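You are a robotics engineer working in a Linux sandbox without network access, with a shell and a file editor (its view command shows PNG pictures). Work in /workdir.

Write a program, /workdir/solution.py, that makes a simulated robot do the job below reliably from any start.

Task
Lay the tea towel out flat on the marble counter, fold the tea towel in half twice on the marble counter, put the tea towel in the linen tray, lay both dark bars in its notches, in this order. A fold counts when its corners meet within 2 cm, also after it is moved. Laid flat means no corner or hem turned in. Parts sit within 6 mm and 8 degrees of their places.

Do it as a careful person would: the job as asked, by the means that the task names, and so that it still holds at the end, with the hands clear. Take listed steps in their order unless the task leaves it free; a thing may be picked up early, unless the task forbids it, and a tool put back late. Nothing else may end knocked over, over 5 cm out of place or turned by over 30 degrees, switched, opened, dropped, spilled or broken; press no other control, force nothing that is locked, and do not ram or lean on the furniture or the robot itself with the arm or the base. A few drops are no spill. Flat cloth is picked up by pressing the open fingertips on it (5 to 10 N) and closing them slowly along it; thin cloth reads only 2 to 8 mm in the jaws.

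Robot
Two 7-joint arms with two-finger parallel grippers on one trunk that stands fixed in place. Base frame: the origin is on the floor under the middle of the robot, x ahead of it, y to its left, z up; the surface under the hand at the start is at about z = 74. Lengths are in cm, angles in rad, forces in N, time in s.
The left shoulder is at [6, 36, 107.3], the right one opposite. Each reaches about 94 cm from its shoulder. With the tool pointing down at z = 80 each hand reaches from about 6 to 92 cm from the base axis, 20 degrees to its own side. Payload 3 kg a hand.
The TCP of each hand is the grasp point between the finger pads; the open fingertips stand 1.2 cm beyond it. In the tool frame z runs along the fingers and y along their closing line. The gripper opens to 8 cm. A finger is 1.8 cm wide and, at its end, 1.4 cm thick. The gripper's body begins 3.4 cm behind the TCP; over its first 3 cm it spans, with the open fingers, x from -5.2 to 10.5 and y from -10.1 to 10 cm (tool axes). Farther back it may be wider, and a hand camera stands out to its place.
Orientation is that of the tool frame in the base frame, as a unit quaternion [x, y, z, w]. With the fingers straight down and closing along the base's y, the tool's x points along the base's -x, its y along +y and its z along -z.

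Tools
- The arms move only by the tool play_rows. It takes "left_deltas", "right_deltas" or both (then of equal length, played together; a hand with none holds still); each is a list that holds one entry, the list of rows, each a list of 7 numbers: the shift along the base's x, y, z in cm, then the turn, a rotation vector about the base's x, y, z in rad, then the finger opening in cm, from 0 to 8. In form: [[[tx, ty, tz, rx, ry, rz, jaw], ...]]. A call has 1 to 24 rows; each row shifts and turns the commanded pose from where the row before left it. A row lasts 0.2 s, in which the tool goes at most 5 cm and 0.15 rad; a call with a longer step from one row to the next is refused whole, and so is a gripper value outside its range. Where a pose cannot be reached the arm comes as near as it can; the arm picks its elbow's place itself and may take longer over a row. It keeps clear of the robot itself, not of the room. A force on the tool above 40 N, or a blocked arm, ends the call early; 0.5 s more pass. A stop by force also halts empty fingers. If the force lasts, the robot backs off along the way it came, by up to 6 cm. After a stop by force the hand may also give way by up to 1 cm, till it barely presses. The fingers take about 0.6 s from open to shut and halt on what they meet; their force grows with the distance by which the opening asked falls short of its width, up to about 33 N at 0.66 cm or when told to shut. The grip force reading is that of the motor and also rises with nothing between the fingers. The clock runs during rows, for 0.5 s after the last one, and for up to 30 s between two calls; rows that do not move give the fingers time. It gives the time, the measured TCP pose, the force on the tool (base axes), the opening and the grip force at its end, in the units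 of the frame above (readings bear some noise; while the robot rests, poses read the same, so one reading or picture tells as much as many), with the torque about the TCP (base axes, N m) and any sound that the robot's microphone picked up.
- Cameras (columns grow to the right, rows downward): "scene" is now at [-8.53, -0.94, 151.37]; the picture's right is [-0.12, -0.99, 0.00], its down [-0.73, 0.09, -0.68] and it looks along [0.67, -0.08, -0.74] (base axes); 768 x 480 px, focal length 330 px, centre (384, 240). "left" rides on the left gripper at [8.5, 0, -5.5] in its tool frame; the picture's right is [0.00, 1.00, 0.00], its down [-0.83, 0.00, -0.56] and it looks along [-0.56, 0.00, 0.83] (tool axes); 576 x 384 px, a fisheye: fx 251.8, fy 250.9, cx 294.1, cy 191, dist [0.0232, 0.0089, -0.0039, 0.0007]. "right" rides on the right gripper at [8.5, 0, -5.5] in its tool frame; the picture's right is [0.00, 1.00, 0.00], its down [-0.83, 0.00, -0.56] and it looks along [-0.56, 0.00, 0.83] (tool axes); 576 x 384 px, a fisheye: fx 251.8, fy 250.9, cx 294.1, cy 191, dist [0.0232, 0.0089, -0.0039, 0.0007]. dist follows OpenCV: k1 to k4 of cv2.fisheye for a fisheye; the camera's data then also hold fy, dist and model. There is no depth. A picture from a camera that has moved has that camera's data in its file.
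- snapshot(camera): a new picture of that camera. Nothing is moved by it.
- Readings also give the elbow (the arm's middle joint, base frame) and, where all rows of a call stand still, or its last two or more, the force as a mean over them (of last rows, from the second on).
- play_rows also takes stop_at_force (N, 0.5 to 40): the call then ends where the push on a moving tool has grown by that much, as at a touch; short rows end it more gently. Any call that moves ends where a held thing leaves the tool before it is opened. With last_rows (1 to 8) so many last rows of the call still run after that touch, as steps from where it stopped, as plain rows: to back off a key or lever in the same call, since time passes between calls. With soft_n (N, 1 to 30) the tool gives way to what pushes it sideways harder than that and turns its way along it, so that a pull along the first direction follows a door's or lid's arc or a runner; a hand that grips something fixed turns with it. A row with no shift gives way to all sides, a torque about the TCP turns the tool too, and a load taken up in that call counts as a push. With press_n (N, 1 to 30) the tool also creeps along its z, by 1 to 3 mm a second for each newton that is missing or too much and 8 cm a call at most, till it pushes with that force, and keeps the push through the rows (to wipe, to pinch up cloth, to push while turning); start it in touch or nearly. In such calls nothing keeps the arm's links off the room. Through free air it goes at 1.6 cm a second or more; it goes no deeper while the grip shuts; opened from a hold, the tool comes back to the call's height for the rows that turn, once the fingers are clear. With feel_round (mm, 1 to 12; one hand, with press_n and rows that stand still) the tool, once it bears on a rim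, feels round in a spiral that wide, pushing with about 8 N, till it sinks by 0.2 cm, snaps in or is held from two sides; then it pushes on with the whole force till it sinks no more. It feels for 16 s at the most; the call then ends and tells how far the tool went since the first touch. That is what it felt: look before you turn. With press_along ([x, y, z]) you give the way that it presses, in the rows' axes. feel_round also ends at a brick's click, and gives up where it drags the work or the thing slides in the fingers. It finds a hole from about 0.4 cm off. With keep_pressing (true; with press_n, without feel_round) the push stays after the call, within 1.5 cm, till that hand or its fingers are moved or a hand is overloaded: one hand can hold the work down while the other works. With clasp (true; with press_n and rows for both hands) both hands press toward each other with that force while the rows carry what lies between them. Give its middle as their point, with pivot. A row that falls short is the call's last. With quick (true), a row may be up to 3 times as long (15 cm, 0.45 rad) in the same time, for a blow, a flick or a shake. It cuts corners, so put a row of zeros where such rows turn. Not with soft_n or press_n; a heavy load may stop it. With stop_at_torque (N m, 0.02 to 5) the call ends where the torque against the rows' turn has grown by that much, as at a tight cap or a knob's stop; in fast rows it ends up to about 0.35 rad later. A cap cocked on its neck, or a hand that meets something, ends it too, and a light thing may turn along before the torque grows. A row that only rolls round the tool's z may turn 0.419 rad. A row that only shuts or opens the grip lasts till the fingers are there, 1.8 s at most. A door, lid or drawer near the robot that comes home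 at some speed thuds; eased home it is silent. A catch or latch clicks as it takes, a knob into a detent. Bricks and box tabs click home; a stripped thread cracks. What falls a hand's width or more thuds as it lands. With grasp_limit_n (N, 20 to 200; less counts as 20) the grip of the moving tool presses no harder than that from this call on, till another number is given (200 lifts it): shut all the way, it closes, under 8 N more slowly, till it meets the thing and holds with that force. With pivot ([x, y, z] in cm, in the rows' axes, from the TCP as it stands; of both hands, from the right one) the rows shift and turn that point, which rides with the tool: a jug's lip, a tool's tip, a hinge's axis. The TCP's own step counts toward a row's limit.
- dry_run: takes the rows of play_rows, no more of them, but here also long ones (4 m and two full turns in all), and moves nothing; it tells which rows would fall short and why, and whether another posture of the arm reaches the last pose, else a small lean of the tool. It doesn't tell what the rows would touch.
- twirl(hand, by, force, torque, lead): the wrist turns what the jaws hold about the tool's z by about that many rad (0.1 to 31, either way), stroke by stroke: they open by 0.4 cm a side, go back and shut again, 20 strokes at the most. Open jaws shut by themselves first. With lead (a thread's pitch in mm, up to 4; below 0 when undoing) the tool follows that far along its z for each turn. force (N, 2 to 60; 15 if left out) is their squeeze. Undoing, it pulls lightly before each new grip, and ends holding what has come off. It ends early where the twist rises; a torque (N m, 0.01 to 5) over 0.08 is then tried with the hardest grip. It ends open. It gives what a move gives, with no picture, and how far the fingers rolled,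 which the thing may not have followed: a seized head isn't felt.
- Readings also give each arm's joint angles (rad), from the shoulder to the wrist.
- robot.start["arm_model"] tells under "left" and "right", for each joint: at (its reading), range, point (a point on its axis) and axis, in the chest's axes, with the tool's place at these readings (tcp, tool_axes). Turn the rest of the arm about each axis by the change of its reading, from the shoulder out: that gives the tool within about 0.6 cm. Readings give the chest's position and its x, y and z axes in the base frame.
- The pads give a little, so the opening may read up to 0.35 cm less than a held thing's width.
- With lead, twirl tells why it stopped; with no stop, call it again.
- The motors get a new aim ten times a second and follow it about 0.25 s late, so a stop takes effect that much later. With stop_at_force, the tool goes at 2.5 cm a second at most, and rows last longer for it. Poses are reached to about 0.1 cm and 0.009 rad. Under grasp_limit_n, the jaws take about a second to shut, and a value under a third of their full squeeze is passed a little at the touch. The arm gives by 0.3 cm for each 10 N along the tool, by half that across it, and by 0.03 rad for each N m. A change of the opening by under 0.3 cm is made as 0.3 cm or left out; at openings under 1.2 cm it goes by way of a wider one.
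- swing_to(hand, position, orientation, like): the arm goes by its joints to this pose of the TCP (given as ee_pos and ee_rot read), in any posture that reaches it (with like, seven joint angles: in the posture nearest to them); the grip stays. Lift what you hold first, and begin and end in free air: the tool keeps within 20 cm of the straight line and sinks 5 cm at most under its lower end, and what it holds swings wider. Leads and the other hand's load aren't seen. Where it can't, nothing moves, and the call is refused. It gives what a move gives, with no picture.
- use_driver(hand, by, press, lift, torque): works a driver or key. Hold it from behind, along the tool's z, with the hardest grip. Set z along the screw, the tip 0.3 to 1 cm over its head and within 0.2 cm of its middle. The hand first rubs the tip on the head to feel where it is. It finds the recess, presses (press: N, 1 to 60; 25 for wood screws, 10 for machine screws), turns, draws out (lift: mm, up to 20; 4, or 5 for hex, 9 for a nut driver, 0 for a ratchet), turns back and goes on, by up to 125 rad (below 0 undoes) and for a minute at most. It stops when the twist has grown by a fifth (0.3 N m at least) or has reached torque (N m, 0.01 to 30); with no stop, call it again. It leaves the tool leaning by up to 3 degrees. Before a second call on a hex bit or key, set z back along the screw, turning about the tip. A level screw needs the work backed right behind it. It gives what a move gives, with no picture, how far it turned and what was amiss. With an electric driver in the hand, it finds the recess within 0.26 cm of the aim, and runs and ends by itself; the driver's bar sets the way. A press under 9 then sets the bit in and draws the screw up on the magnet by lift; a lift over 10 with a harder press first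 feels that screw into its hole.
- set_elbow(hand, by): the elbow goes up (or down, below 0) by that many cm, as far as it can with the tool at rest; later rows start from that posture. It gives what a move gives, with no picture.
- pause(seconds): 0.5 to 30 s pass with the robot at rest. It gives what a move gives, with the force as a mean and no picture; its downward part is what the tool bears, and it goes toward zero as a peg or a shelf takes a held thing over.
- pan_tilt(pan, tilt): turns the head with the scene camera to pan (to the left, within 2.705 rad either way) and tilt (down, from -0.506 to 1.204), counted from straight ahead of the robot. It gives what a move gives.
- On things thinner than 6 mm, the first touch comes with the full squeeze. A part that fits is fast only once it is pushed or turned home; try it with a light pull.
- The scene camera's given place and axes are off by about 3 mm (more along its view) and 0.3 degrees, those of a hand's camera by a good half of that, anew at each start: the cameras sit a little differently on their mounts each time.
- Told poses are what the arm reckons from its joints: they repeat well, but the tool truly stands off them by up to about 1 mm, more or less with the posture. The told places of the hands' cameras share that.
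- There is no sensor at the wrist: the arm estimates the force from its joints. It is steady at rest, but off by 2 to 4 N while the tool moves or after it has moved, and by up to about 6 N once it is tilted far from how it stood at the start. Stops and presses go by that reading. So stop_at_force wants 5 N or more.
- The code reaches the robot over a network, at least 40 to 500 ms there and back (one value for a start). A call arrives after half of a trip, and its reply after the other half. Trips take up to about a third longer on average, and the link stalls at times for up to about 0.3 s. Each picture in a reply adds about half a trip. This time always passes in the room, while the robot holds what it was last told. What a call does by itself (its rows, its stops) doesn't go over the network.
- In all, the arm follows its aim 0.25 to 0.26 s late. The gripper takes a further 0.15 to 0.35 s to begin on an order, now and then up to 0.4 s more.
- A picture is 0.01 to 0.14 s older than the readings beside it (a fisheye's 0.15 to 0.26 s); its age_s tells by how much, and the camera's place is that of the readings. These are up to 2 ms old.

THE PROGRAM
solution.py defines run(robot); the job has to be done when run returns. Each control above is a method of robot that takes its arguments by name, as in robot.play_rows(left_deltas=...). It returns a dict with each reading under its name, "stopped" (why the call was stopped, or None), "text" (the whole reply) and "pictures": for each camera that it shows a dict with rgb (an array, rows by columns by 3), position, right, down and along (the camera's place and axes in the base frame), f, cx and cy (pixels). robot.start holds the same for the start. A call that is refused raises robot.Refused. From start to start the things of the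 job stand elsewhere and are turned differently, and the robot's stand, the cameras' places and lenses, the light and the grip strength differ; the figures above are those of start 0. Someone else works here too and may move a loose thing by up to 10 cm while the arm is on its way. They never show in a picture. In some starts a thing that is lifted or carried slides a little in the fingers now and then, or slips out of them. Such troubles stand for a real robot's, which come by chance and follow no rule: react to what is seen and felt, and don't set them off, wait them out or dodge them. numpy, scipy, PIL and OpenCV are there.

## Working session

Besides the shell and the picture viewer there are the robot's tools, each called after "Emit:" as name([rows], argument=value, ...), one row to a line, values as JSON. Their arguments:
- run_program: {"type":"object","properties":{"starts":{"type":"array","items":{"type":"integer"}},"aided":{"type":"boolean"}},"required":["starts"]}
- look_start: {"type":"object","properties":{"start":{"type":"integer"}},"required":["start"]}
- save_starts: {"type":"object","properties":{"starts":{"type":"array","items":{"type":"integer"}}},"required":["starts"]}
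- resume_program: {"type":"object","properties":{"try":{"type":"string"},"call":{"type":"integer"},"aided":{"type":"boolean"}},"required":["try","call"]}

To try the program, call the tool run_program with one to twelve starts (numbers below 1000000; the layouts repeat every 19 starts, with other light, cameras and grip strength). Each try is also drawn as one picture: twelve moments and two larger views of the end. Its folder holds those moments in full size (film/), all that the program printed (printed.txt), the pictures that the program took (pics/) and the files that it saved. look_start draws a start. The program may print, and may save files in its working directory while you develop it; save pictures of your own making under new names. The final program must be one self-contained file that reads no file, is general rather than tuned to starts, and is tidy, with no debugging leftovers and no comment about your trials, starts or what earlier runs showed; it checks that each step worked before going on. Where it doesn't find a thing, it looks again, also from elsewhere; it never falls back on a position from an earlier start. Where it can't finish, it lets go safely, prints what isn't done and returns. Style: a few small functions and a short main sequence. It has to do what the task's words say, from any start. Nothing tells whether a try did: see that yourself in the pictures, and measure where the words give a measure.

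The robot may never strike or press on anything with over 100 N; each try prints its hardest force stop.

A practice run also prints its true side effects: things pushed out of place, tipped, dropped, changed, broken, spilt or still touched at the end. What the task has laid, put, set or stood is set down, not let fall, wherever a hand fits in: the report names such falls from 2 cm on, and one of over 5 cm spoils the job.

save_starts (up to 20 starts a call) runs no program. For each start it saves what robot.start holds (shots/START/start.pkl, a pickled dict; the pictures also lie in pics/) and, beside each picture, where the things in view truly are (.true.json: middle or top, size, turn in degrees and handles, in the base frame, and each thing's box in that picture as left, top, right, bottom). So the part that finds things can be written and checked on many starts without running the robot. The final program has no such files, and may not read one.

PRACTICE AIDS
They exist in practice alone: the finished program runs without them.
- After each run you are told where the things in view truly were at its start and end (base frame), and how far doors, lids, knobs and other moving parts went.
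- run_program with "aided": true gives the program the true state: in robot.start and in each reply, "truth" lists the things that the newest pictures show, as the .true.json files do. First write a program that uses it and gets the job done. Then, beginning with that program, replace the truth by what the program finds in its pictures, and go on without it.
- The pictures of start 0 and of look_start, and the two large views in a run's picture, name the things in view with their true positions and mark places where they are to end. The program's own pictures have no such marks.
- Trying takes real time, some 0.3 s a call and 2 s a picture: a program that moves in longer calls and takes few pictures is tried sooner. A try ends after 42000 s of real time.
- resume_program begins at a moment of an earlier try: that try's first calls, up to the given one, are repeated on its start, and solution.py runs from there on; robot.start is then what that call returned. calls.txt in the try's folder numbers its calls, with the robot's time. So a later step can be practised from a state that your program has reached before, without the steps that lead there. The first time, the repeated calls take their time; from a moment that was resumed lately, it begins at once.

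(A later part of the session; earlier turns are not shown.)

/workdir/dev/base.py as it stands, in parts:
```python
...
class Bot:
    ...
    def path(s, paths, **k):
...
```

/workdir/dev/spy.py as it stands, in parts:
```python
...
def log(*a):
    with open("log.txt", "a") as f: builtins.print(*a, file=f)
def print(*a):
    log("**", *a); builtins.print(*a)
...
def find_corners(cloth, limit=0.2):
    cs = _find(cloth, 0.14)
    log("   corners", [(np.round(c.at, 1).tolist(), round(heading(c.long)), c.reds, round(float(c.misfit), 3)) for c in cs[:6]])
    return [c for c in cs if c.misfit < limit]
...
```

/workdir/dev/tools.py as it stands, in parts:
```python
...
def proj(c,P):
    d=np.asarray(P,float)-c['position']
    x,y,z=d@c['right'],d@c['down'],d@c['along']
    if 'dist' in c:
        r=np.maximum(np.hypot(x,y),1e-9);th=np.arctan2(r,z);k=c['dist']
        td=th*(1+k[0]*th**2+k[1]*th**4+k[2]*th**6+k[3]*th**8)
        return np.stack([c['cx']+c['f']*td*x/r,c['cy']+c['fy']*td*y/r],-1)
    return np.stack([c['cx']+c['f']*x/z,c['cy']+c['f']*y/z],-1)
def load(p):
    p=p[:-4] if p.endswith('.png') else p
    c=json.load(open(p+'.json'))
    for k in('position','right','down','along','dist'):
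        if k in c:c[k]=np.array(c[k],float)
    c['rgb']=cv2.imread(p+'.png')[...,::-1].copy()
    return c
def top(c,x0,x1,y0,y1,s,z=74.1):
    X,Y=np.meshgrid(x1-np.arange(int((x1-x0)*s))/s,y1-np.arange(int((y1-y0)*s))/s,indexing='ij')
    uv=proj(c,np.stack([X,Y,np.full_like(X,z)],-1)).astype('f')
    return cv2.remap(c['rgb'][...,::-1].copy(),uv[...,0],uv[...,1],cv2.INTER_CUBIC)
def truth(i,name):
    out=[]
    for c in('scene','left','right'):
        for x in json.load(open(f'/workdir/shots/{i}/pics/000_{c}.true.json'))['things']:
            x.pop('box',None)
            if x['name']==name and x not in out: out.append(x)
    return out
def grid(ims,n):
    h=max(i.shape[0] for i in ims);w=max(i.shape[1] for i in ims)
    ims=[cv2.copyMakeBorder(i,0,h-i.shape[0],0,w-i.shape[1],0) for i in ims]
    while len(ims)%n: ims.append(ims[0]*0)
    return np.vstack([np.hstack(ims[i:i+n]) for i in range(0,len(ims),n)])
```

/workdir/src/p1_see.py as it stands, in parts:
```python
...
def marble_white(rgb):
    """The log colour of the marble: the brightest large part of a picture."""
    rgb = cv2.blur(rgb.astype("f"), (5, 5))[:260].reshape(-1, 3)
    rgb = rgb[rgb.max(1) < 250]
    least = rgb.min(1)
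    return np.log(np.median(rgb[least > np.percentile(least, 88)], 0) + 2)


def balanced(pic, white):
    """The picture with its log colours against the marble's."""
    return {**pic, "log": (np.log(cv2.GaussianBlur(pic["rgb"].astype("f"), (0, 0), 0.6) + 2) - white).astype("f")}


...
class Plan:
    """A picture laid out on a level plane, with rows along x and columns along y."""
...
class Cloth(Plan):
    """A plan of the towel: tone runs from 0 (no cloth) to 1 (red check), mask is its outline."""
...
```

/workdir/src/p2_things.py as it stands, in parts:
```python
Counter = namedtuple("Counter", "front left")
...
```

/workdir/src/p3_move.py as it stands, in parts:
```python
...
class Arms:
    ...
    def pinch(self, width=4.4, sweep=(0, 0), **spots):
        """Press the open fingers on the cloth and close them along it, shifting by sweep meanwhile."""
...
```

```bash
cd /workdir; cat > dev/pinches.py <<'E'
import sys,re,glob,numpy as np
for d in sorted(glob.glob(f'runs/{sys.argv[1]}_start*'),key=lambda s:int(s.split('start')[1])):
    L=open(d+'/log.txt').read().split('\n'); T=None; out=[]; refit=[]
    for i,l in enumerate(L):
        if l.startswith('      T'): T=np.array(eval(l.split()[1]))
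        if l.startswith('   refit'): refit.append(l.split(']')[1].split()[0]+'°')
        if 'pinch>move' in l:
            s=''
            for h,p in re.findall(r' ([LR])(\[[^]]*\])',l):
                p=np.array(eval(p)); k=np.linalg.norm(T-p,axis=1).argmin(); s+=f' {h}c{k} d{np.linalg.norm((T[k]-p)[:2]):.1f} z{p[2]}'
            nx=[x for x in L[i+1:i+7] if re.match(r'\d+ \[\d+\] \S*pinch(>grip)? ',x)][:2]
            res=' '.join(','.join(re.findall(r' o([\d.]+)',x))+('!' if 'STOP' in x else '') for x in nx)
            out.append(f"{l.split()[0]}{'tip' if 'pinch_tip' in l else ''}:{s} {'/'.join(refit)} {'FORCE' if 'STOP' in l else res}"); refit=[]
    print(d[-7:],' | '.join(out))
E
python dev/pinches.py 014; python dev/t_corner.py runs/014_start1/pics/008_left.png runs/014_start9/pics/008_left.png runs/014_start14/pics/008_left.png runs/014_start14/pics/010_left.png; cp v/a.png v/b.png; python - <<'E'
import sys;sys.path.insert(0,'/workdir/dev')
from tools import *
a=cv2.imread('v/b.png'); ims=[cv2.resize(cv2.imread(f'runs/014_start{p}_left.png'),(a.shape[1]//4,int(a.shape[1]//4*2/3))) for p in('1/pics/008','9/pics/008','14/pics/008','14/pics/010')]
cv2.imwrite('v/a.png',np.vstack([a,np.hstack(ims)]))
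E
```

```text
_start0 10tip: Lc3 d6.6 z75.8  1.4! | 19: Lc0 d1.7 z75.4 -35° 1.3 0.21 | 29: Rc1 d1.2 z75.4 54° 1.3 0.2 | 45: Lc0 d0.1 z75.6 17° 1.21 0.29 | 55tip: Rc2 d4.1 z75.7  1.46 0.7 | 71tip: Rc2 d4.1 z75.7  1.23 0.82 | 89: Lc3 d1.5 z75.4 -61° 1.43!
_start1 10tip: Lc3 d3.6 z75.8  1.4! | 18tip: Lc3 d1.8 z75.7  1.4 0.99 | 32: Lc3 d1.1 z75.4 -107° 1.5 0.18 | 41tip: Rc1 d1.6 z75.6  1.31 0.23 | 53: Rc2 d1.6 z75.4 61° 1.22 0.25 | 69: Lc3 d0.8 z75.4 -86° 1.2 0.07!
_start2 11: Lc0 d1.7 z75.4 -49° 1.2 0.25 | 20tip: Rc2 d3.5 z75.9  1.55 0.82 | 36tip: Rc2 d5.8 z75.6  1.27 0.55 | 54: Lc3 d1.7 z75.4 -66° 1.32 0.2 | 63tip: Rc1 d3.9 z75.7  1.4 0.35 | 79tip: Rc1 d1.8 z75.7  1.32 0.53 | 97: Lc0 d2.0 z75.4 -56° 1.35 0.4 | 106tip: Rc2 d2.9 z75.8  1.45 0.33 | 122tip: Rc2 d4.2 z75.8  1.35 0.53 | 139: Lc3 d1.7 z75.4 37° 1.25 0.5 | 149tip: Rc1 d1.8 z75.6  1.35 0.53 | 165tip: Rc1 d3.0 z75.7  1.3 0.33
_start3 11: Lc0 d1.7 z75.4 -36° 1.25 0.23 | 21: Rc1 d1.7 z75.6 86° 1.42 0.76 | 37: Lc2 d2.7 z75.6 67° 1.42 0.66 | 48: Rc3 d4.1 z75.5 22° 1.39 0.2 | 60: Rc0 d1.4 z75.5 72° 1.25 0.53 | 76: Lc1 d0.9 z75.4 -95° 1.39 0.63 | 85tip: Rc3 d7.2 z75.6  1.25 0.46 | 98tip: Lc3 d12.2 z75.7  1.39 0.0
_start4 11: Lc0 d1.6 z75.4 -54° 1.42 0.35 | 20tip: Rc2 d3.5 z75.7  1.36 0.64 | 37: Rc1 d2.0 z75.4 93° 1.36 0.52
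_start7 11: Lc0 d1.8 z75.4 -74° 1.27 0.22 | 20tip: Rc2 d4.6 z75.6  1.24 0.54 | 39: Lc3 d1.7 z75.4 140°/-59° 1.08! 0.0 | 49: Lc3 d1.9 z75.4 -53° 3.59! 0.19 | 59: Rc1 d2.6 z75.4 25° 1.32 0.19 | 76: Rc1 d1.7 z75.4 128° 1.22 0.24 | 87tip: Lc2 d10.7 z75.8  1.19 0.24
_start8 11: Lc0 d1.4 z75.4 -74° 1.33 0.88 | 21: Rc2 d0.4 z75.4 123° 1.41 0.41 | 36tip: Lc2 d23.2 z75.6  1.43 0.0 | 45tip: Lc2 d23.0 z75.8  1.6! 0.0 | 54tip: Lc0 d23.4 z75.7  1.39 0.0
_start9 11: Lc0 d1.5 z75.4 -49° 1.38 0.93 | 20tip: Rc2 d4.9 z75.7  1.53 0.84 | 37: Rc2 d1.5 z75.4 97° 1.35 0.0 | 47tip: Lc1 d6.9 z75.8  1.62 1.02 | 61: Lc2 d1.5 z75.4 -61° 1.23 0.48 | 70tip: Rc0 d3.1 z75.8  1.53 0.72 | 87: Rc0 d7.8 z75.7 169° 1.29 0.21 | 104tip: Lc1 d13.3 z75.8  1.26 0.27
start11 11: Lc0 d1.4 z75.5 -55° 1.31 0.75 | 21: Rc1 d1.5 z75.4 77° 1.2 0.18 | 38: Lc3 d1.5 z75.4 Rc2 d1.4 z75.4 -85°/90° 1.08,1.27 0.44,0.8 | 51: Lc0 d1.6 z75.4 Rc1 d1.4 z75.5 -89°/91° FORCE | 60: Lc0 d1.5 z75.4 Rc1 d1.4 z75.4 -85°/92° 1.38,1.32 0.2,0.47
start13 11: Lc0 d1.6 z75.4 -53° 1.22 0.18 | 20tip: Rc2 d2.8 z75.7  1.22 0.22 | 37: Rc2 d1.7 z75.4 166° 1.22 0.18 | 49: Rc1 d6.2 z75.5 57° 1.22 0.67 | 65: Lc1 d4.9 z75.5 -11° 1.07 0.48 | 74tip: Rc3 d4.0 z75.7  1.29 0.26 | 86: Rc0 d1.6 z75.4 67° 1.18 0.48 | 98: Lc0 d2.1 z75.4 -26° 1.26 0.0 | 108: Lc0 d1.6 z75.4 -25° 1.11 0.0
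start14 11: Lc0 d1.6 z75.4 -49° 1.18 0.18 | 21: Rc2 d9.0 z75.4 88° 1.22 0.37
start15 11: Lc0 d1.8 z75.4 -52° FORCE | 19: Lc0 d1.8 z75.4 -51° 1.29 0.1 | 29: Rc1 d1.9 z75.6 40° 1.12 0.0 | 40: Lc3 d1.8 z75.5 -64° 1.43 0.0 | 50: Lc1 d1.6 z75.5 28° 0.54 0.22 | 59tip: Rc3 d3.2 z75.6  1.21 0.36 | 71: Rc0 d2.0 z75.5 61° FORCETraceback (most recent call last):
  File "/workdir/dev/t_corner.py", line 20, in <module>
    c=load(p); c=balanced(c,marble_white(c['rgb'])); t0=time.time()
  File "/workdir/dev/tools.py", line 12, in load
    c=json.load(open(p+'.json'))
                ~~~~^^^^^^^^^^^
FileNotFoundError: [Errno 2] No such file or directory: 'runs/014_start1/pics/008_left.json'
[ WARN:0@0.027] global loadsave.cpp:275 findDecoder imread_('runs/014_start1/pics/008_left.png'): can't open/read file: check file path/integrity
Traceback (most recent call last):
  File "<stdin>", line 3, in <module>
cv2.error: OpenCV(4.12.0) /io/opencv/modules/imgproc/src/resize.cpp:4208: error: (-215:Assertion failed) !ssize.empty() in function 'resize'
```

View /workdir/v/a.png

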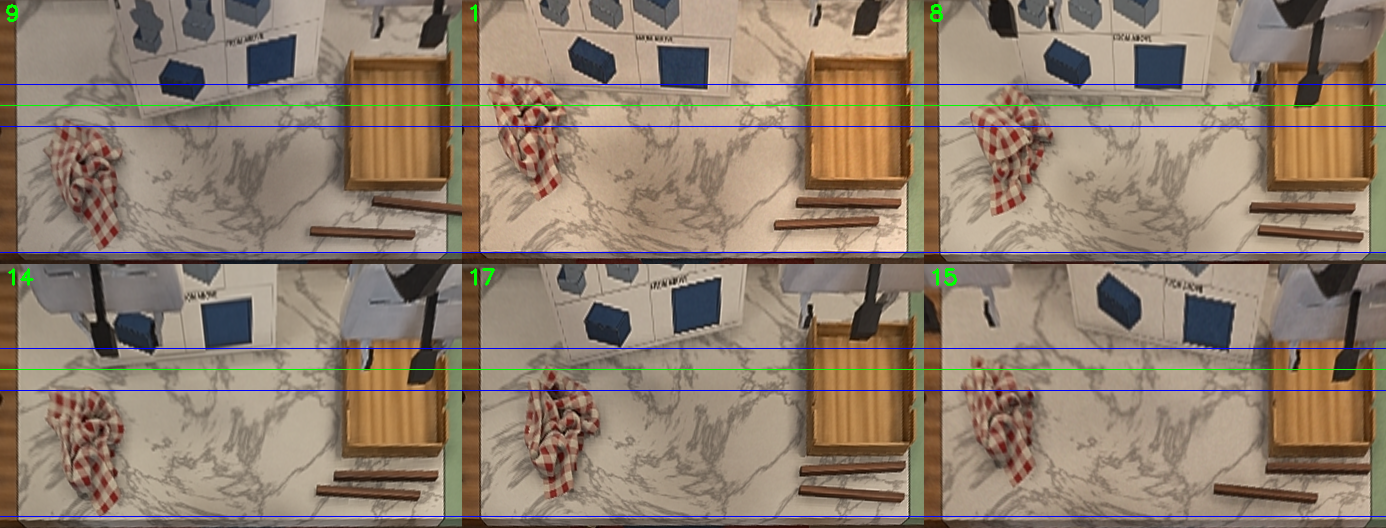

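```bash
cd /workdir; ls runs/014_start1/pics/*.png | xargs -n1 basename | tr '\n' ' '; echo; head -12 runs/014_start1/calls.txt | cut -c1-100; grep -h " look\|>look" runs/014_start1/log.txt | cut -d' ' -f1 | tr '\n' ' '
```

```text
000_left.png 000_right.png 000_scene.png 001_scene.png 004_left.png 005_right.png 009_left.png 019_left.png 037_left.png 040_left.png 050_right.png 065_right.png 068_right.png 086_left.png 088_left.png 
1 0.1 s snapshot
2 2.4 s play_rows
3 3.5 s pause
4 3.6 s snapshot
5 3.8 s snapshot
6 6.0 s play_rows
7 7.7 s play_rows
8 7.8 s snapshot
9 11.1 s play_rows
10 12.7 s play_rows
11 15.4 s play_rows
12 16.8 s play_rows
1 4 5 8 16 29 31 39 50 52 66 68 
```

```bash
cd /workdir; cat >> dev/tools.py <<'E'
def picpath(spec):
    """'14.1.8' -> picture of call 8 in run 14, start 1"""
    r,s,c=map(int,spec.split('.')); d=f'/workdir/runs/{r:03d}_start{s}'
    looks=[int(l.split()[0]) for l in open(d+'/log.txt') if '>look ' in l or ' look ' in l]
    ps=sorted((p for p in glob.glob(d+'/pics/*.png') if not os.path.basename(p).startswith('000')),key=lambda p:int(os.path.basename(p).split('_')[0]))
    return ps[len(ps)-len(looks)+looks.index(c)]
def true_corners(spec):
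    r,s,c=map(int,spec.split('.')); T=None; seen=False
    for l in open(f'/workdir/runs/{r:03d}_start{s}/log.txt'):
        if l[0].isdigit():
            if seen: break
            seen=int(l.split()[0])==c
        if l.startswith('      T'): T=np.array(eval(l.split()[1]))
    return T
def layout(i):
    t=truth(i%19,'marble counter')[0]['top']; return t[0]-29.5,t[1]
def survey_white(spec,cam):
    r,s,c=map(int,spec.split('.'))
    ds=[d for d in sorted(glob.glob(f'/workdir/runs/*_start{s}')) if int(os.path.basename(d)[:3])<=r and glob.glob(d+f'/pics/00[45]_{cam}.png')]
    return load(glob.glob(ds[-1]+f'/pics/00[45]_{cam}.png')[0])['rgb']
E
cat > dev/t_corner.py <<'E'
import sys,time;sys.path.insert(0,'/workdir/dev')
from tools import *
for f in ('p0_head','p1_see','p2_things'): exec(open(f'/workdir/src/{f}.py').read())
def get(spec):
    p=picpath(spec); c=load(p); F,cy=layout(int(spec.split('.')[1]))
    return balanced(c,marble_white(survey_white(spec,p[:-4].split('_')[-1]))),Counter(F-.3,cy+50.5)
def draw(c,plan,cs,T,tag,raw=True):
    im=cv2.applyColorMap((plan.tone*255).astype('u1'),cv2.COLORMAP_BONE)
    if raw:
        uv=proj(c,np.stack([plan.x,plan.y,0*plan.x+74.1],-1)).astype('f'); im=cv2.remap(c['rgb'][...,::-1].copy(),uv[...,0],uv[...,1],1)
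    P=lambda p:tuple(np.round((p[:2]-plan.low)*plan.res).astype(int)[::-1].tolist())
    for k in cs:
        cv2.line(im,P(k.at),P(k.at+5*k.long),(0,255,0),1);cv2.line(im,P(k.at),P(k.at+3*k.short),(255,0,0),1)
    for t in T: cv2.circle(im,P(t),5,(255,255,0) if t[2]<74.5 else (255,0,255),1)
    im=im[::-1,::-1].copy()
    for k in cs:
        x,y=P(k.at); cv2.putText(im,f'{k.reds[0]}{k.reds[1]} {k.misfit*100:.0f}',(im.shape[1]-x-14,im.shape[0]-y+16),0,.38,(0,255,255),1)
    cv2.putText(im,tag,(13,47),0,.4,(0,255,0),1)
    return im[35:-15,10:-60]
if __name__=='__main__':
    ims=[]
    for spec in sys.argv[2:]:
        c,counter=get(spec); plan=Cloth(c,counter); cs=find_corners(plan,.11); T=true_corners(spec)
        for m in sys.argv[1]: ims.append(draw(c,plan,cs,T,spec,m=='r'))
    cv2.imwrite('/workdir/v/a.png',grid(ims,4))
E
python dev/t_corner.py rt 14.1.8 14.0.8 14.14.20 14.4.35 14.8.19 14.9.35 2>&1 | tail -3; grep -A1 -h "look" runs/014_start{14,4,8,9}/log.txt | grep -v "^  \|--" | cut -d' ' -f1,3,4 | sed 's/trial>//; s/spread>//; s/take_long_hem>//' | tr '\n' ';'
```

```text
    return ps[len(ps)-len(looks)+looks.index(c)]
                                 ~~~~~~~~~~~^^^
ValueError: 35 is not in list
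1 survey>look scene;4 survey>look left;5 survey>look right;** left=57.0, back=np.float64(82.02890964764713),;8 view>look left;10 pinch_corners>look left;18 view>look right;20 pinch_corners>look right;34 view>look left;36 pinch_corners>look left;41 view>look left;43 pinch_corners>look left;48 view>look left;50 pinch_corners>look left;1 survey>look scene;4 survey>look left;5 survey>look right;** left=46.75, back=np.float64(78.77880110718242),;8 view>look left;10 pinch_corners>look left;18 view>look right;29 view>look right;34 view>look right;36 pinch_corners>look right;50 view>look left;52 fold_once>pinch_corners>look left;1 survey>look scene;4 survey>look left;5 survey>look right;** left=46.75, back=np.float64(76.34641012012717),;8 view>look left;10 pinch_corners>look left;18 view>look right;20 pinch_corners>look right;34 view>look left;43 view>look left;52 view>look left;1 survey>look scene;4 survey>look left;5 survey>look right;** left=51.25, back=np.float64(65.58298164649673),;8 view>look left;10 pinch_corners>look left;18 view>look right;29 view>look right;34 view>look right;36 pinch_corners>look right;45 view>look left;58 view>look left;60 pinch_corners>look left;68 view>look right;79 view>look right;84 view>look right;86 pinch_corners>look right;96 view>look right;102 view>look left;
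```

```bash
cd /workdir; python dev/t_corner.py rt 14.1.8 14.0.8 14.14.20 14.4.52 14.8.18 14.9.34 2>&1 | tail -3
```

```text
(no output)
```

View /workdir/v/a.png

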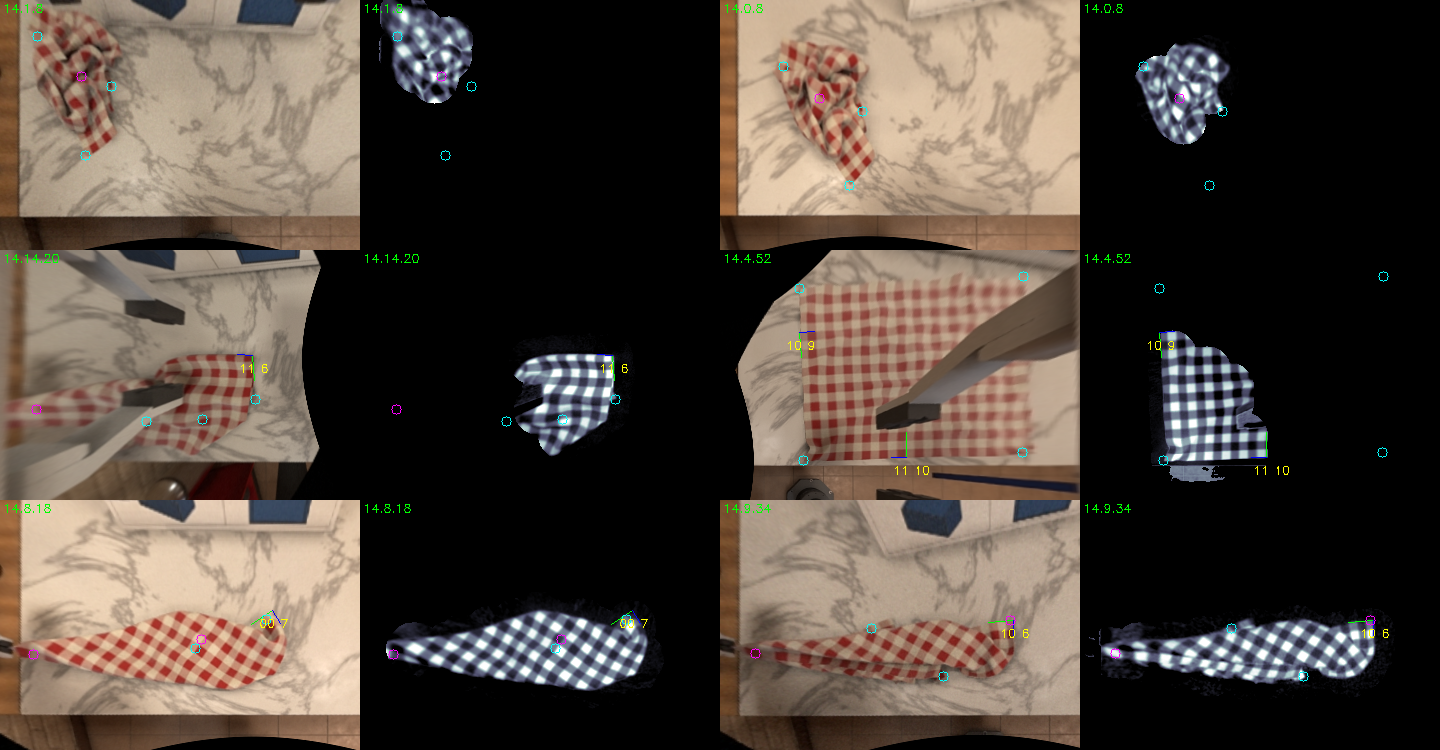

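```bash
cd /workdir; python - <<'E'
import sys;sys.path.insert(0,'/workdir/dev')
from tools import *
import re
ims=[]
for s,c in ((13,98),(13,108),(15,29),(15,40),(15,19),(1,69),(9,37),(0,89),(7,39),(7,49)):
    L=open(f'runs/014_start{s}/log.txt').read().split('\n')
    looks=[int(l.split()[0]) for l in L if '>look ' in l and int(l.split()[0])<c]
    spec=f'14.{s}.{looks[-1]}'; p=load(picpath(spec)); l=[x for x in L if x.startswith(f'{c} [')][0]
    q=np.array(eval(re.findall(r' [LR](\[[^]]*\])',l)[-1]))
    im=top(p,q[0]-8,q[0]+8,q[1]-8,q[1]+8,15); cv2.circle(im,(120,120),3,(0,255,0),-1)
    for t in true_corners(spec): cv2.circle(im,(int((q[1]+8-t[1])*15),int((q[0]+8-t[0])*15)),5,(255,255,0),1)
    cv2.putText(im,spec,(3,12),0,.45,(0,255,0),1); ims.append(im)
cv2.imwrite('v/a.png',grid(ims,5))
E
grep -A8 "^98 \|^108 " runs/014_start13/log.txt | grep -v put_down | sed -e 's/trial>spread>//; s/take_long_hem>//; s/pinch_corners>//' | cut -c1-110 | head -16;  grep -A5 "^39 \|^49 " runs/014_start7/log.txt | grep -v "  T" | sed -e 's/trial>spread>//; s/take_long_hem>//; s/pinch_corners>//' | cut -c1-150
```

```text
98 [263] pinch>move L[57.2,11.5,75.4] F[0,2,4] o4.37
      T [[55.2,12.4,74.1],[63.9,33.5,74.1],[71.9,28.7,74.2],[84.5,2.3,74.1]] 0.44 78.6
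99 [266] pinch L[57.2,11.6,75.4] F[0,1,6] o1.26
      T [[55.5,12.1,74.7],[64.1,33.4,74.1],[71.1,27.9,74.2],[84.0,2.5,74.1]] 0.44 78.5
100 [267] pinch>grip L[57.2,11.6,75.4] F[-1,1,6] o0.0
      T [[55.7,12.1,74.1],[64.3,33.3,74.1],[70.7,27.6,74.2],[83.5,2.4,74.1]] 0.44 78.5
** Spreading the towel again: the pinch caught no cloth
      T [[55.2,13.1,74.1],[64.3,33.3,74.1],[70.7,27.6,74.2],[83.5,2.4,74.1]] 0.43 78.5
--
108 [282] pinch>move L[55.9,11.2,75.4] F[0,0,2] o4.4
      T [[54.4,11.7,74.1],[64.3,33.3,74.1],[70.7,27.6,74.2],[83.5,2.4,74.1]] 0.44 78.5
109 [285] pinch L[56.0,11.2,75.4] F[1,0,6] o1.11
      T [[54.5,11.3,74.1],[64.3,33.2,74.1],[70.3,27.3,74.2],[83.3,2.4,74.1]] 0.44 78.5
110 [287] pinch>grip L[56.0,11.2,75.4] F[0,1,7] o0.0
      T [[54.8,11.4,74.1],[64.1,32.9,74.1],[69.8,26.9,74.2],[82.9,2.3,74.1]] 0.44 78.4
** Spreading the towel again: the pinch caught no cloth
39 [80] pinch>move L[34.6,13.5,75.4] F[0,-1,0] o4.4
40 [83] pinch L[34.6,13.5,75.5] F[-1,0,0] o1.08 STOP stopped in row 6 (left hand): the force on the tool passed its limit a
41 [85] pinch>grip L[34.6,13.4,75.4] F[-1,0,1] o0.0
--
49 [97] pinch>move L[33.7,13.2,75.4] F[0,0,0] o4.4
50 [98] pinch L[33.8,13.3,75.5] F[0,0,-2] o3.59 STOP stopped in row 4 (left hand): the force on the tool passed its limit a
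51 [100] pinch>grip L[33.8,13.2,75.4] F[0,0,4] o0.19
52 [105] trail>move L[41.9,-17.2,130.9] F[0,0,-1] o0.19 R[38.0,-31.2,104.0] F[-1,-1,-1] o3.51
```

View /workdir/v/a.png

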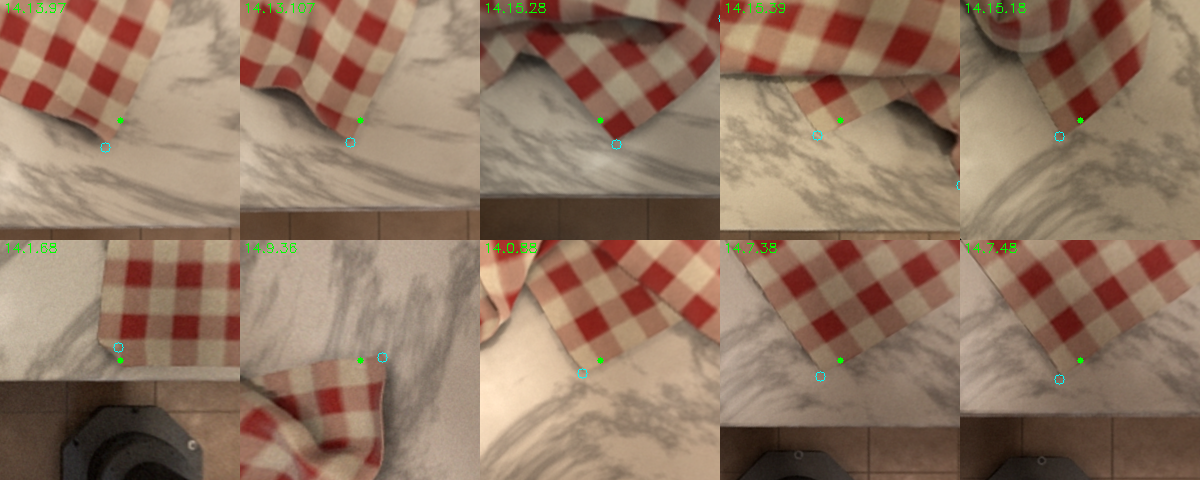

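```bash
cd /workdir; cut -c1-170 runs/006_start2/printed.txt | head -12; sed -e 's/trial>spread>//; s/take_long_hem>//; s/pinch_corners>//' runs/014_start4/log.txt | sed -n '/^37 /,/^51 /p' | cut -c1-150; for s in 1 11 3; do echo == $s; sed -e 's/trial>spread>//; s/take_long_hem>//; s/pinch_corners>//' runs/014_start$s/log.txt | grep -A1 "lay_flat>rest\|lay_flat>release\|lay_flat>feel" | grep -v "^--" | cut -c1-130 | head -8; done
```

```text
0 pleat 3.2 slow 3.8 [(0.0, 18.7, 75.4, 6.1), (0.0, 18.5, 75.41, 7.2)] [(0.0, 18.9), (0.0, 18.7)] stopped in row 3 (right hand): the held thing left the tool;
1 pleat 5 slow 10.2 [(0.38, 3.5, 75.39, 7.7), (0.3, 4.0, 75.41, 6.7)] [(0.25, 24.0), (0.3, 3.5)] 
2 pleat 5 fast 7.0 [(1.1, 23.8, 75.37, 7.6), (0.35, 4.5, 75.43, 5.9)] [(1.1, 24.2), (0.33, 5.1)] 
3 pleat 3.2 fast 7.0 [(0.33, 3.2, 75.39, 9.0), (0.2, 24.2, 75.4, 5.6)] [(0.2, 24.1), (0.2, 24.7)] 
4 hem 4 slow 8.8 [(0.4, 3.8, 75.38, 6.8), (0.17, 23.6, 75.46, 7.3)] [(0.4, 4.4), (0.2, 23.9)] 
5 hem 4 fast 2.9 [(0.23, 23.9, 75.36, 8.1), (0.4, 23.9, 75.51, 9.8)] [(0.23, 23.9), (0.23, 23.8)] 
6 hem 6 slow 9.3 [(0.2, 24.0, 75.42, 3.9), (0.23, 2.8, 75.42, 0.2)] [(0.2, 24.3), (0.25, 2.9)] 
7 bias 3.2 slow 4.1 [(0.0, 18.8, 75.42, 6.5), (0.0, 18.6, 75.4, 6.1)] [(0.0, 18.9), (0.0, 19.0)] 
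8 bias 5 slow 9.4 [(0.42, 3.6, 75.39, 8.2), (0.38, 7.0, 75.4, 8.0)] [(0.0, 18.4), (0.25, 4.4)] stopped in row 3 (left hand): the held thing left the tool; 
9 bias 5 fast 7.0 [(0.25, 6.5, 75.39, 6.0), (0.2, 24.1, 75.41, 5.0)] [(0.25, 7.4), (0.17, 23.8)] 
37 [107] pinch>move R[45.2,2.9,75.4] F[1,-2,4] o4.44
      T [[51.8,43.8,77.6],[45.0,0.9,74.1],[57.4,-5.0,74.4],[56.4,15.9,74.1]] 0.39 79.7
38 [111] pinch R[45.3,2.8,75.4] F[-2,-1,8] o1.36
      T [[51.9,43.8,77.5],[44.6,1.5,74.1],[57.2,-5.1,74.4],[56.2,15.8,74.1]] 0.39 79.7
39 [116] pinch>grip R[45.3,2.8,75.4] F[-1,0,7] o0.52
      T [[51.9,43.8,77.5],[44.9,1.6,74.1],[57.1,-5.2,74.4],[56.1,15.8,74.1]] 0.39 79.7
40 [118] lay_flat>move L[52.0,42.6,85.9] F[1,-1,-1] o0.26 R[45.2,2.7,85.6] F[0,2,0] o0.2
      T [[52.3,43.8,83.6],[45.2,1.5,84.3],[57.0,-5.1,74.2],[56.2,16.6,74.1]] 0.36 85.7
41 [120] lay_flat>move L[54.0,28.5,115.0] F[2,0,0] o0.26 R[54.0,-4.4,115.1] F[-1,-1,-1] o0.2
      T [[54.4,29.8,112.8],[54.0,-5.6,113.7],[54.5,-10.7,80.2],[52.8,31.0,81.6]] 0.18 115.0
42 [123] lay_flat>feel L[54.0,32.7,115.0] F[1,-1,1] o0.26 R[54.0,-8.8,114.9] F[-1,3,-2] o0.2
      T [[54.4,33.9,112.7],[53.9,-10.0,113.5],[51.6,-9.9,79.8],[54.5,33.9,81.3]] 0.1 114.8
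43 [127] lay_flat>move L[79.0,32.8,110.5] F[1,-1,1] o0.26 R[79.0,-8.7,110.5] F[0,2,-2] o0.2
      T [[79.7,34.1,108.3],[79.2,-9.9,109.1],[76.3,-9.8,75.6],[80.4,34.0,76.8]] 0.09 110.4
44 [130] lay_flat>rest
      T [[79.7,34.1,108.3],[79.2,-9.9,109.1],[77.7,-10.1,75.3],[80.3,33.8,76.9]] 0.09 110.4
45 [135] lay_flat>move L[42.9,32.7,76.9] F[4,-1,-1] o0.26 R[42.9,-8.8,77.0] F[-1,1,0] o0.2
      T [[44.3,34.0,75.1],[43.5,-10.0,75.7],[77.7,-10.3,74.1],[75.4,34.4,74.1]] 0.94 76.9
46 [137] lay_flat>release>grip L[43.0,32.7,77.0] F[3,0,0] o3.45 R[43.0,-8.7,77.0] F[-2,0,0] o3.48
      T [[41.6,33.9,74.1],[42.7,-10.1,74.1],[77.7,-10.3,74.1],[75.4,34.4,74.1]] 0.97 75.6
47 [139] lay_flat>release>move L[43.0,32.7,86.0] F[1,-1,0] o3.45 R[42.9,-8.7,86.0] F[0,-1,-2] o3.48
      T [[41.0,33.7,74.1],[42.7,-10.1,74.1],[77.7,-10.3,74.1],[75.4,34.4,74.1]] 0.97 75.3
48 [142] move R[48.0,-30.1,104.1] F[-1,0,-2] o3.48
49 [145] view>move L[50.0,16.0,105.0] F[1,0,1] o3.45
50 [0] view>look left
   corners [([77.4, -10.4], 92, (1, 0), 0.063), ([75.4, 34.4], -84, (0, 0), 0.063), ([40.9, 33.9], -8, (1, 0), 0.073), ([42.7, -11.4], 97, (1, 1), 0.0
** FLAT
51 [152] trial>fold_once>move L[41.2,32.3,86.9] F[1,-1,0] o4.35 R[42.6,-9.8,86.9] F[0,0,0] o4.38
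== 1
58 [130] lay_flat>feel L[48.7,35.2,115.0] F[0,-3,-1] o0.18 R[48.8,-6.2,114.9] F[-2,3,-1] o0.23
      T [[48.6,35.3,79.5],[46.0,-7.7,82.1],[48.1,-6.5,112.5],[48.8,36.1,114.0]] 0.07 115.2
60 [136] lay_flat>rest
      T [[73.9,35.3,75.0],[71.2,-8.6,77.5],[73.4,-6.6,108.0],[73.9,36.3,109.5]] 0.08 110.7
62 [142] lay_flat>release>grip L[37.7,35.3,77.0] F[-3,0,1] o3.47 R[37.7,-6.2,77.0] F[-1,0,-1] o3.54
      T [[70.9,35.9,74.1],[68.8,-8.8,74.1],[37.8,-7.2,74.1],[37.9,35.8,75.7]] 0.96 76.0
63 [144] lay_flat>release>move L[37.7,35.3,86.0] F[-1,-1,-1] o3.47 R[37.8,-6.2,85.9] F[-1,0,-1] o3.54
      T [[70.9,35.9,74.1],[68.8,-8.8,74.1],[35.1,-7.8,74.2],[37.1,36.2,74.7]] 0.97 75.0
== 11
26 [55] lay_flat>feel L[53.8,31.4,114.9] F[0,-6,0] o0.2 R[53.7,-9.8,114.9] F[0,6,0] o0.16
      T [[52.7,31.5,112.4],[53.7,-10.6,114.2],[54.4,-10.2,79.5],[53.6,33.5,83.4]] 0.07 115.3
28 [61] lay_flat>rest
      T [[78.3,31.4,107.4],[78.8,-10.7,109.3],[77.9,-10.3,74.7],[79.1,33.6,78.6]] 0.08 110.2
30 [70] lay_flat>release>grip L[42.7,31.4,77.0] F[-1,-1,1] o3.5 R[42.7,-9.9,77.0] F[-1,0,0] o3.46
      T [[42.2,33.1,74.1],[42.0,-9.7,75.8],[77.0,-10.9,74.1],[74.5,34.0,74.5]] 0.96 75.8
31 [72] lay_flat>release>move L[42.8,31.8,86.0] F[-1,0,0] o3.5 R[42.8,-10.3,85.9] F[-1,-1,-1] o3.46
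      T [[42.2,33.1,74.1],[41.5,-9.9,74.6],[77.0,-10.9,74.1],[74.5,34.0,74.5]] 0.96 75.7
== 3
26 [54] lay_flat>feel L[54.0,32.7,115.1] F[-2,-2,-1] o0.23 R[54.0,-8.7,115.0] F[1,3,2] o0.33
      T [[53.1,32.8,112.6],[53.9,-9.7,113.8],[56.3,-9.1,103.3],[51.5,5.3,94.8]] 0.15 115.5
28 [58] lay_flat>rest
      T [[78.4,32.8,108.0],[79.1,-9.7,109.4],[81.5,-10.3,98.7],[76.6,5.4,90.3]] 0.14 110.8
30 [66] lay_flat>release>grip L[43.0,32.7,77.1] F[0,0,-1] o3.53 R[43.0,-8.7,77.0] F[1,-1,1] o3.53
      T [[43.4,34.0,74.1],[43.0,-9.1,74.8],[53.2,-9.0,75.6],[53.9,6.2,74.1]] 0.34 78.0
31 [68] lay_flat>release>move L[43.0,32.7,86.0] F[-2,0,0] o3.53 R[43.0,-8.8,86.0] F[0,0,0] o3.53
32 [70] move R[48.0,-29.9,104.1] F[0,0,0] o3.53
```

```bash
cd /workdir; ls runs/014_start3/film | head -14 | tr '\n' ' '; python dev/t_corner.py r 14.3.18 14.3.34 14.2.18 14.2.29 14.2.34 14.4.34 14.13.34 14.7.34 14.0.52 14.0.63 14.0.68 14.0.79 2>&1 | tail -1; for s in 0 7 13 2; do grep -h ">look" runs/014_start$s/log.txt | grep view | cut -d' ' -f1 | tr '\n' ' '; echo; done
```

```text
00_0s.png 01_12s.png 02_27s.png 03_54s.png 04_80s.png 05_91s.png 06_111s.png 07_127s.png 08_158s.png 09_190s.png 10_219s.png 11_256s.png ValueError: 34 is not in list
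8 16 26 42 53 64 69 80 86 
8 18 29 36 46 56 68 73 85 
8 18 29 34 46 62 72 83 95 105 
8 18 29 34 45 51 61 72 77 88 94 104 115 120 131 136 147 158 163 174 
```

```bash
cd /workdir; python dev/t_corner.py r 14.3.18 14.2.18 14.2.29 14.2.34 14.4.18 14.4.29 14.4.34 14.13.18 14.13.29 14.13.34 14.7.18 14.7.29 14.0.53 14.0.64 14.2.72 14.2.115 2>&1 | tail -1
```

```text
(no output)
```

View /workdir/v/a.png

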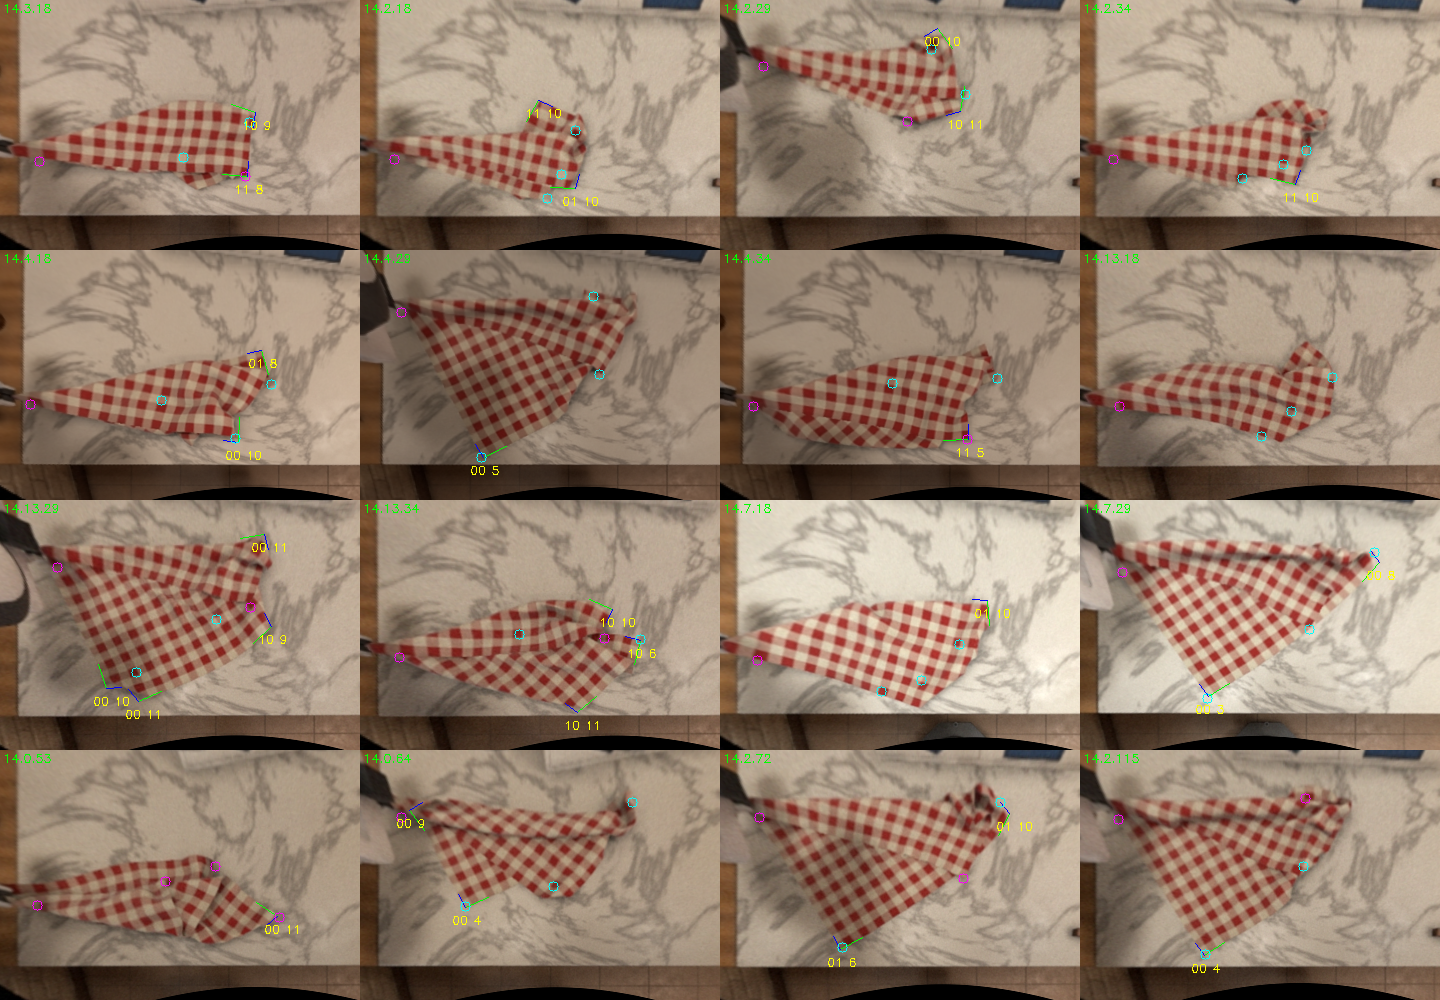

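```bash
cd /workdir; cat > /tmp/c.py <<'E'
import sys;sys.path.insert(0,'/workdir/dev')
from t_corner import *
ims=[]
for spec in ('14.1.8','14.0.8','14.4.52','14.7.18','14.13.18','14.4.5'):
    c,counter=get(spec); p=Plan(c,(counter.front-5,counter.left-100),(counter.front+50,counter.left+8),res=3)
    for im in (p.red/1.2, (p.yellow+.1)/.6):
        ims.append(cv2.applyColorMap((np.clip(im*p.seen,0,1)*255).astype('u1'),cv2.COLORMAP_TURBO)[::-1,::-1])
cv2.imwrite('v/a.png',grid(ims,4))
E
python /tmp/c.py
```

```text
(no output)
```

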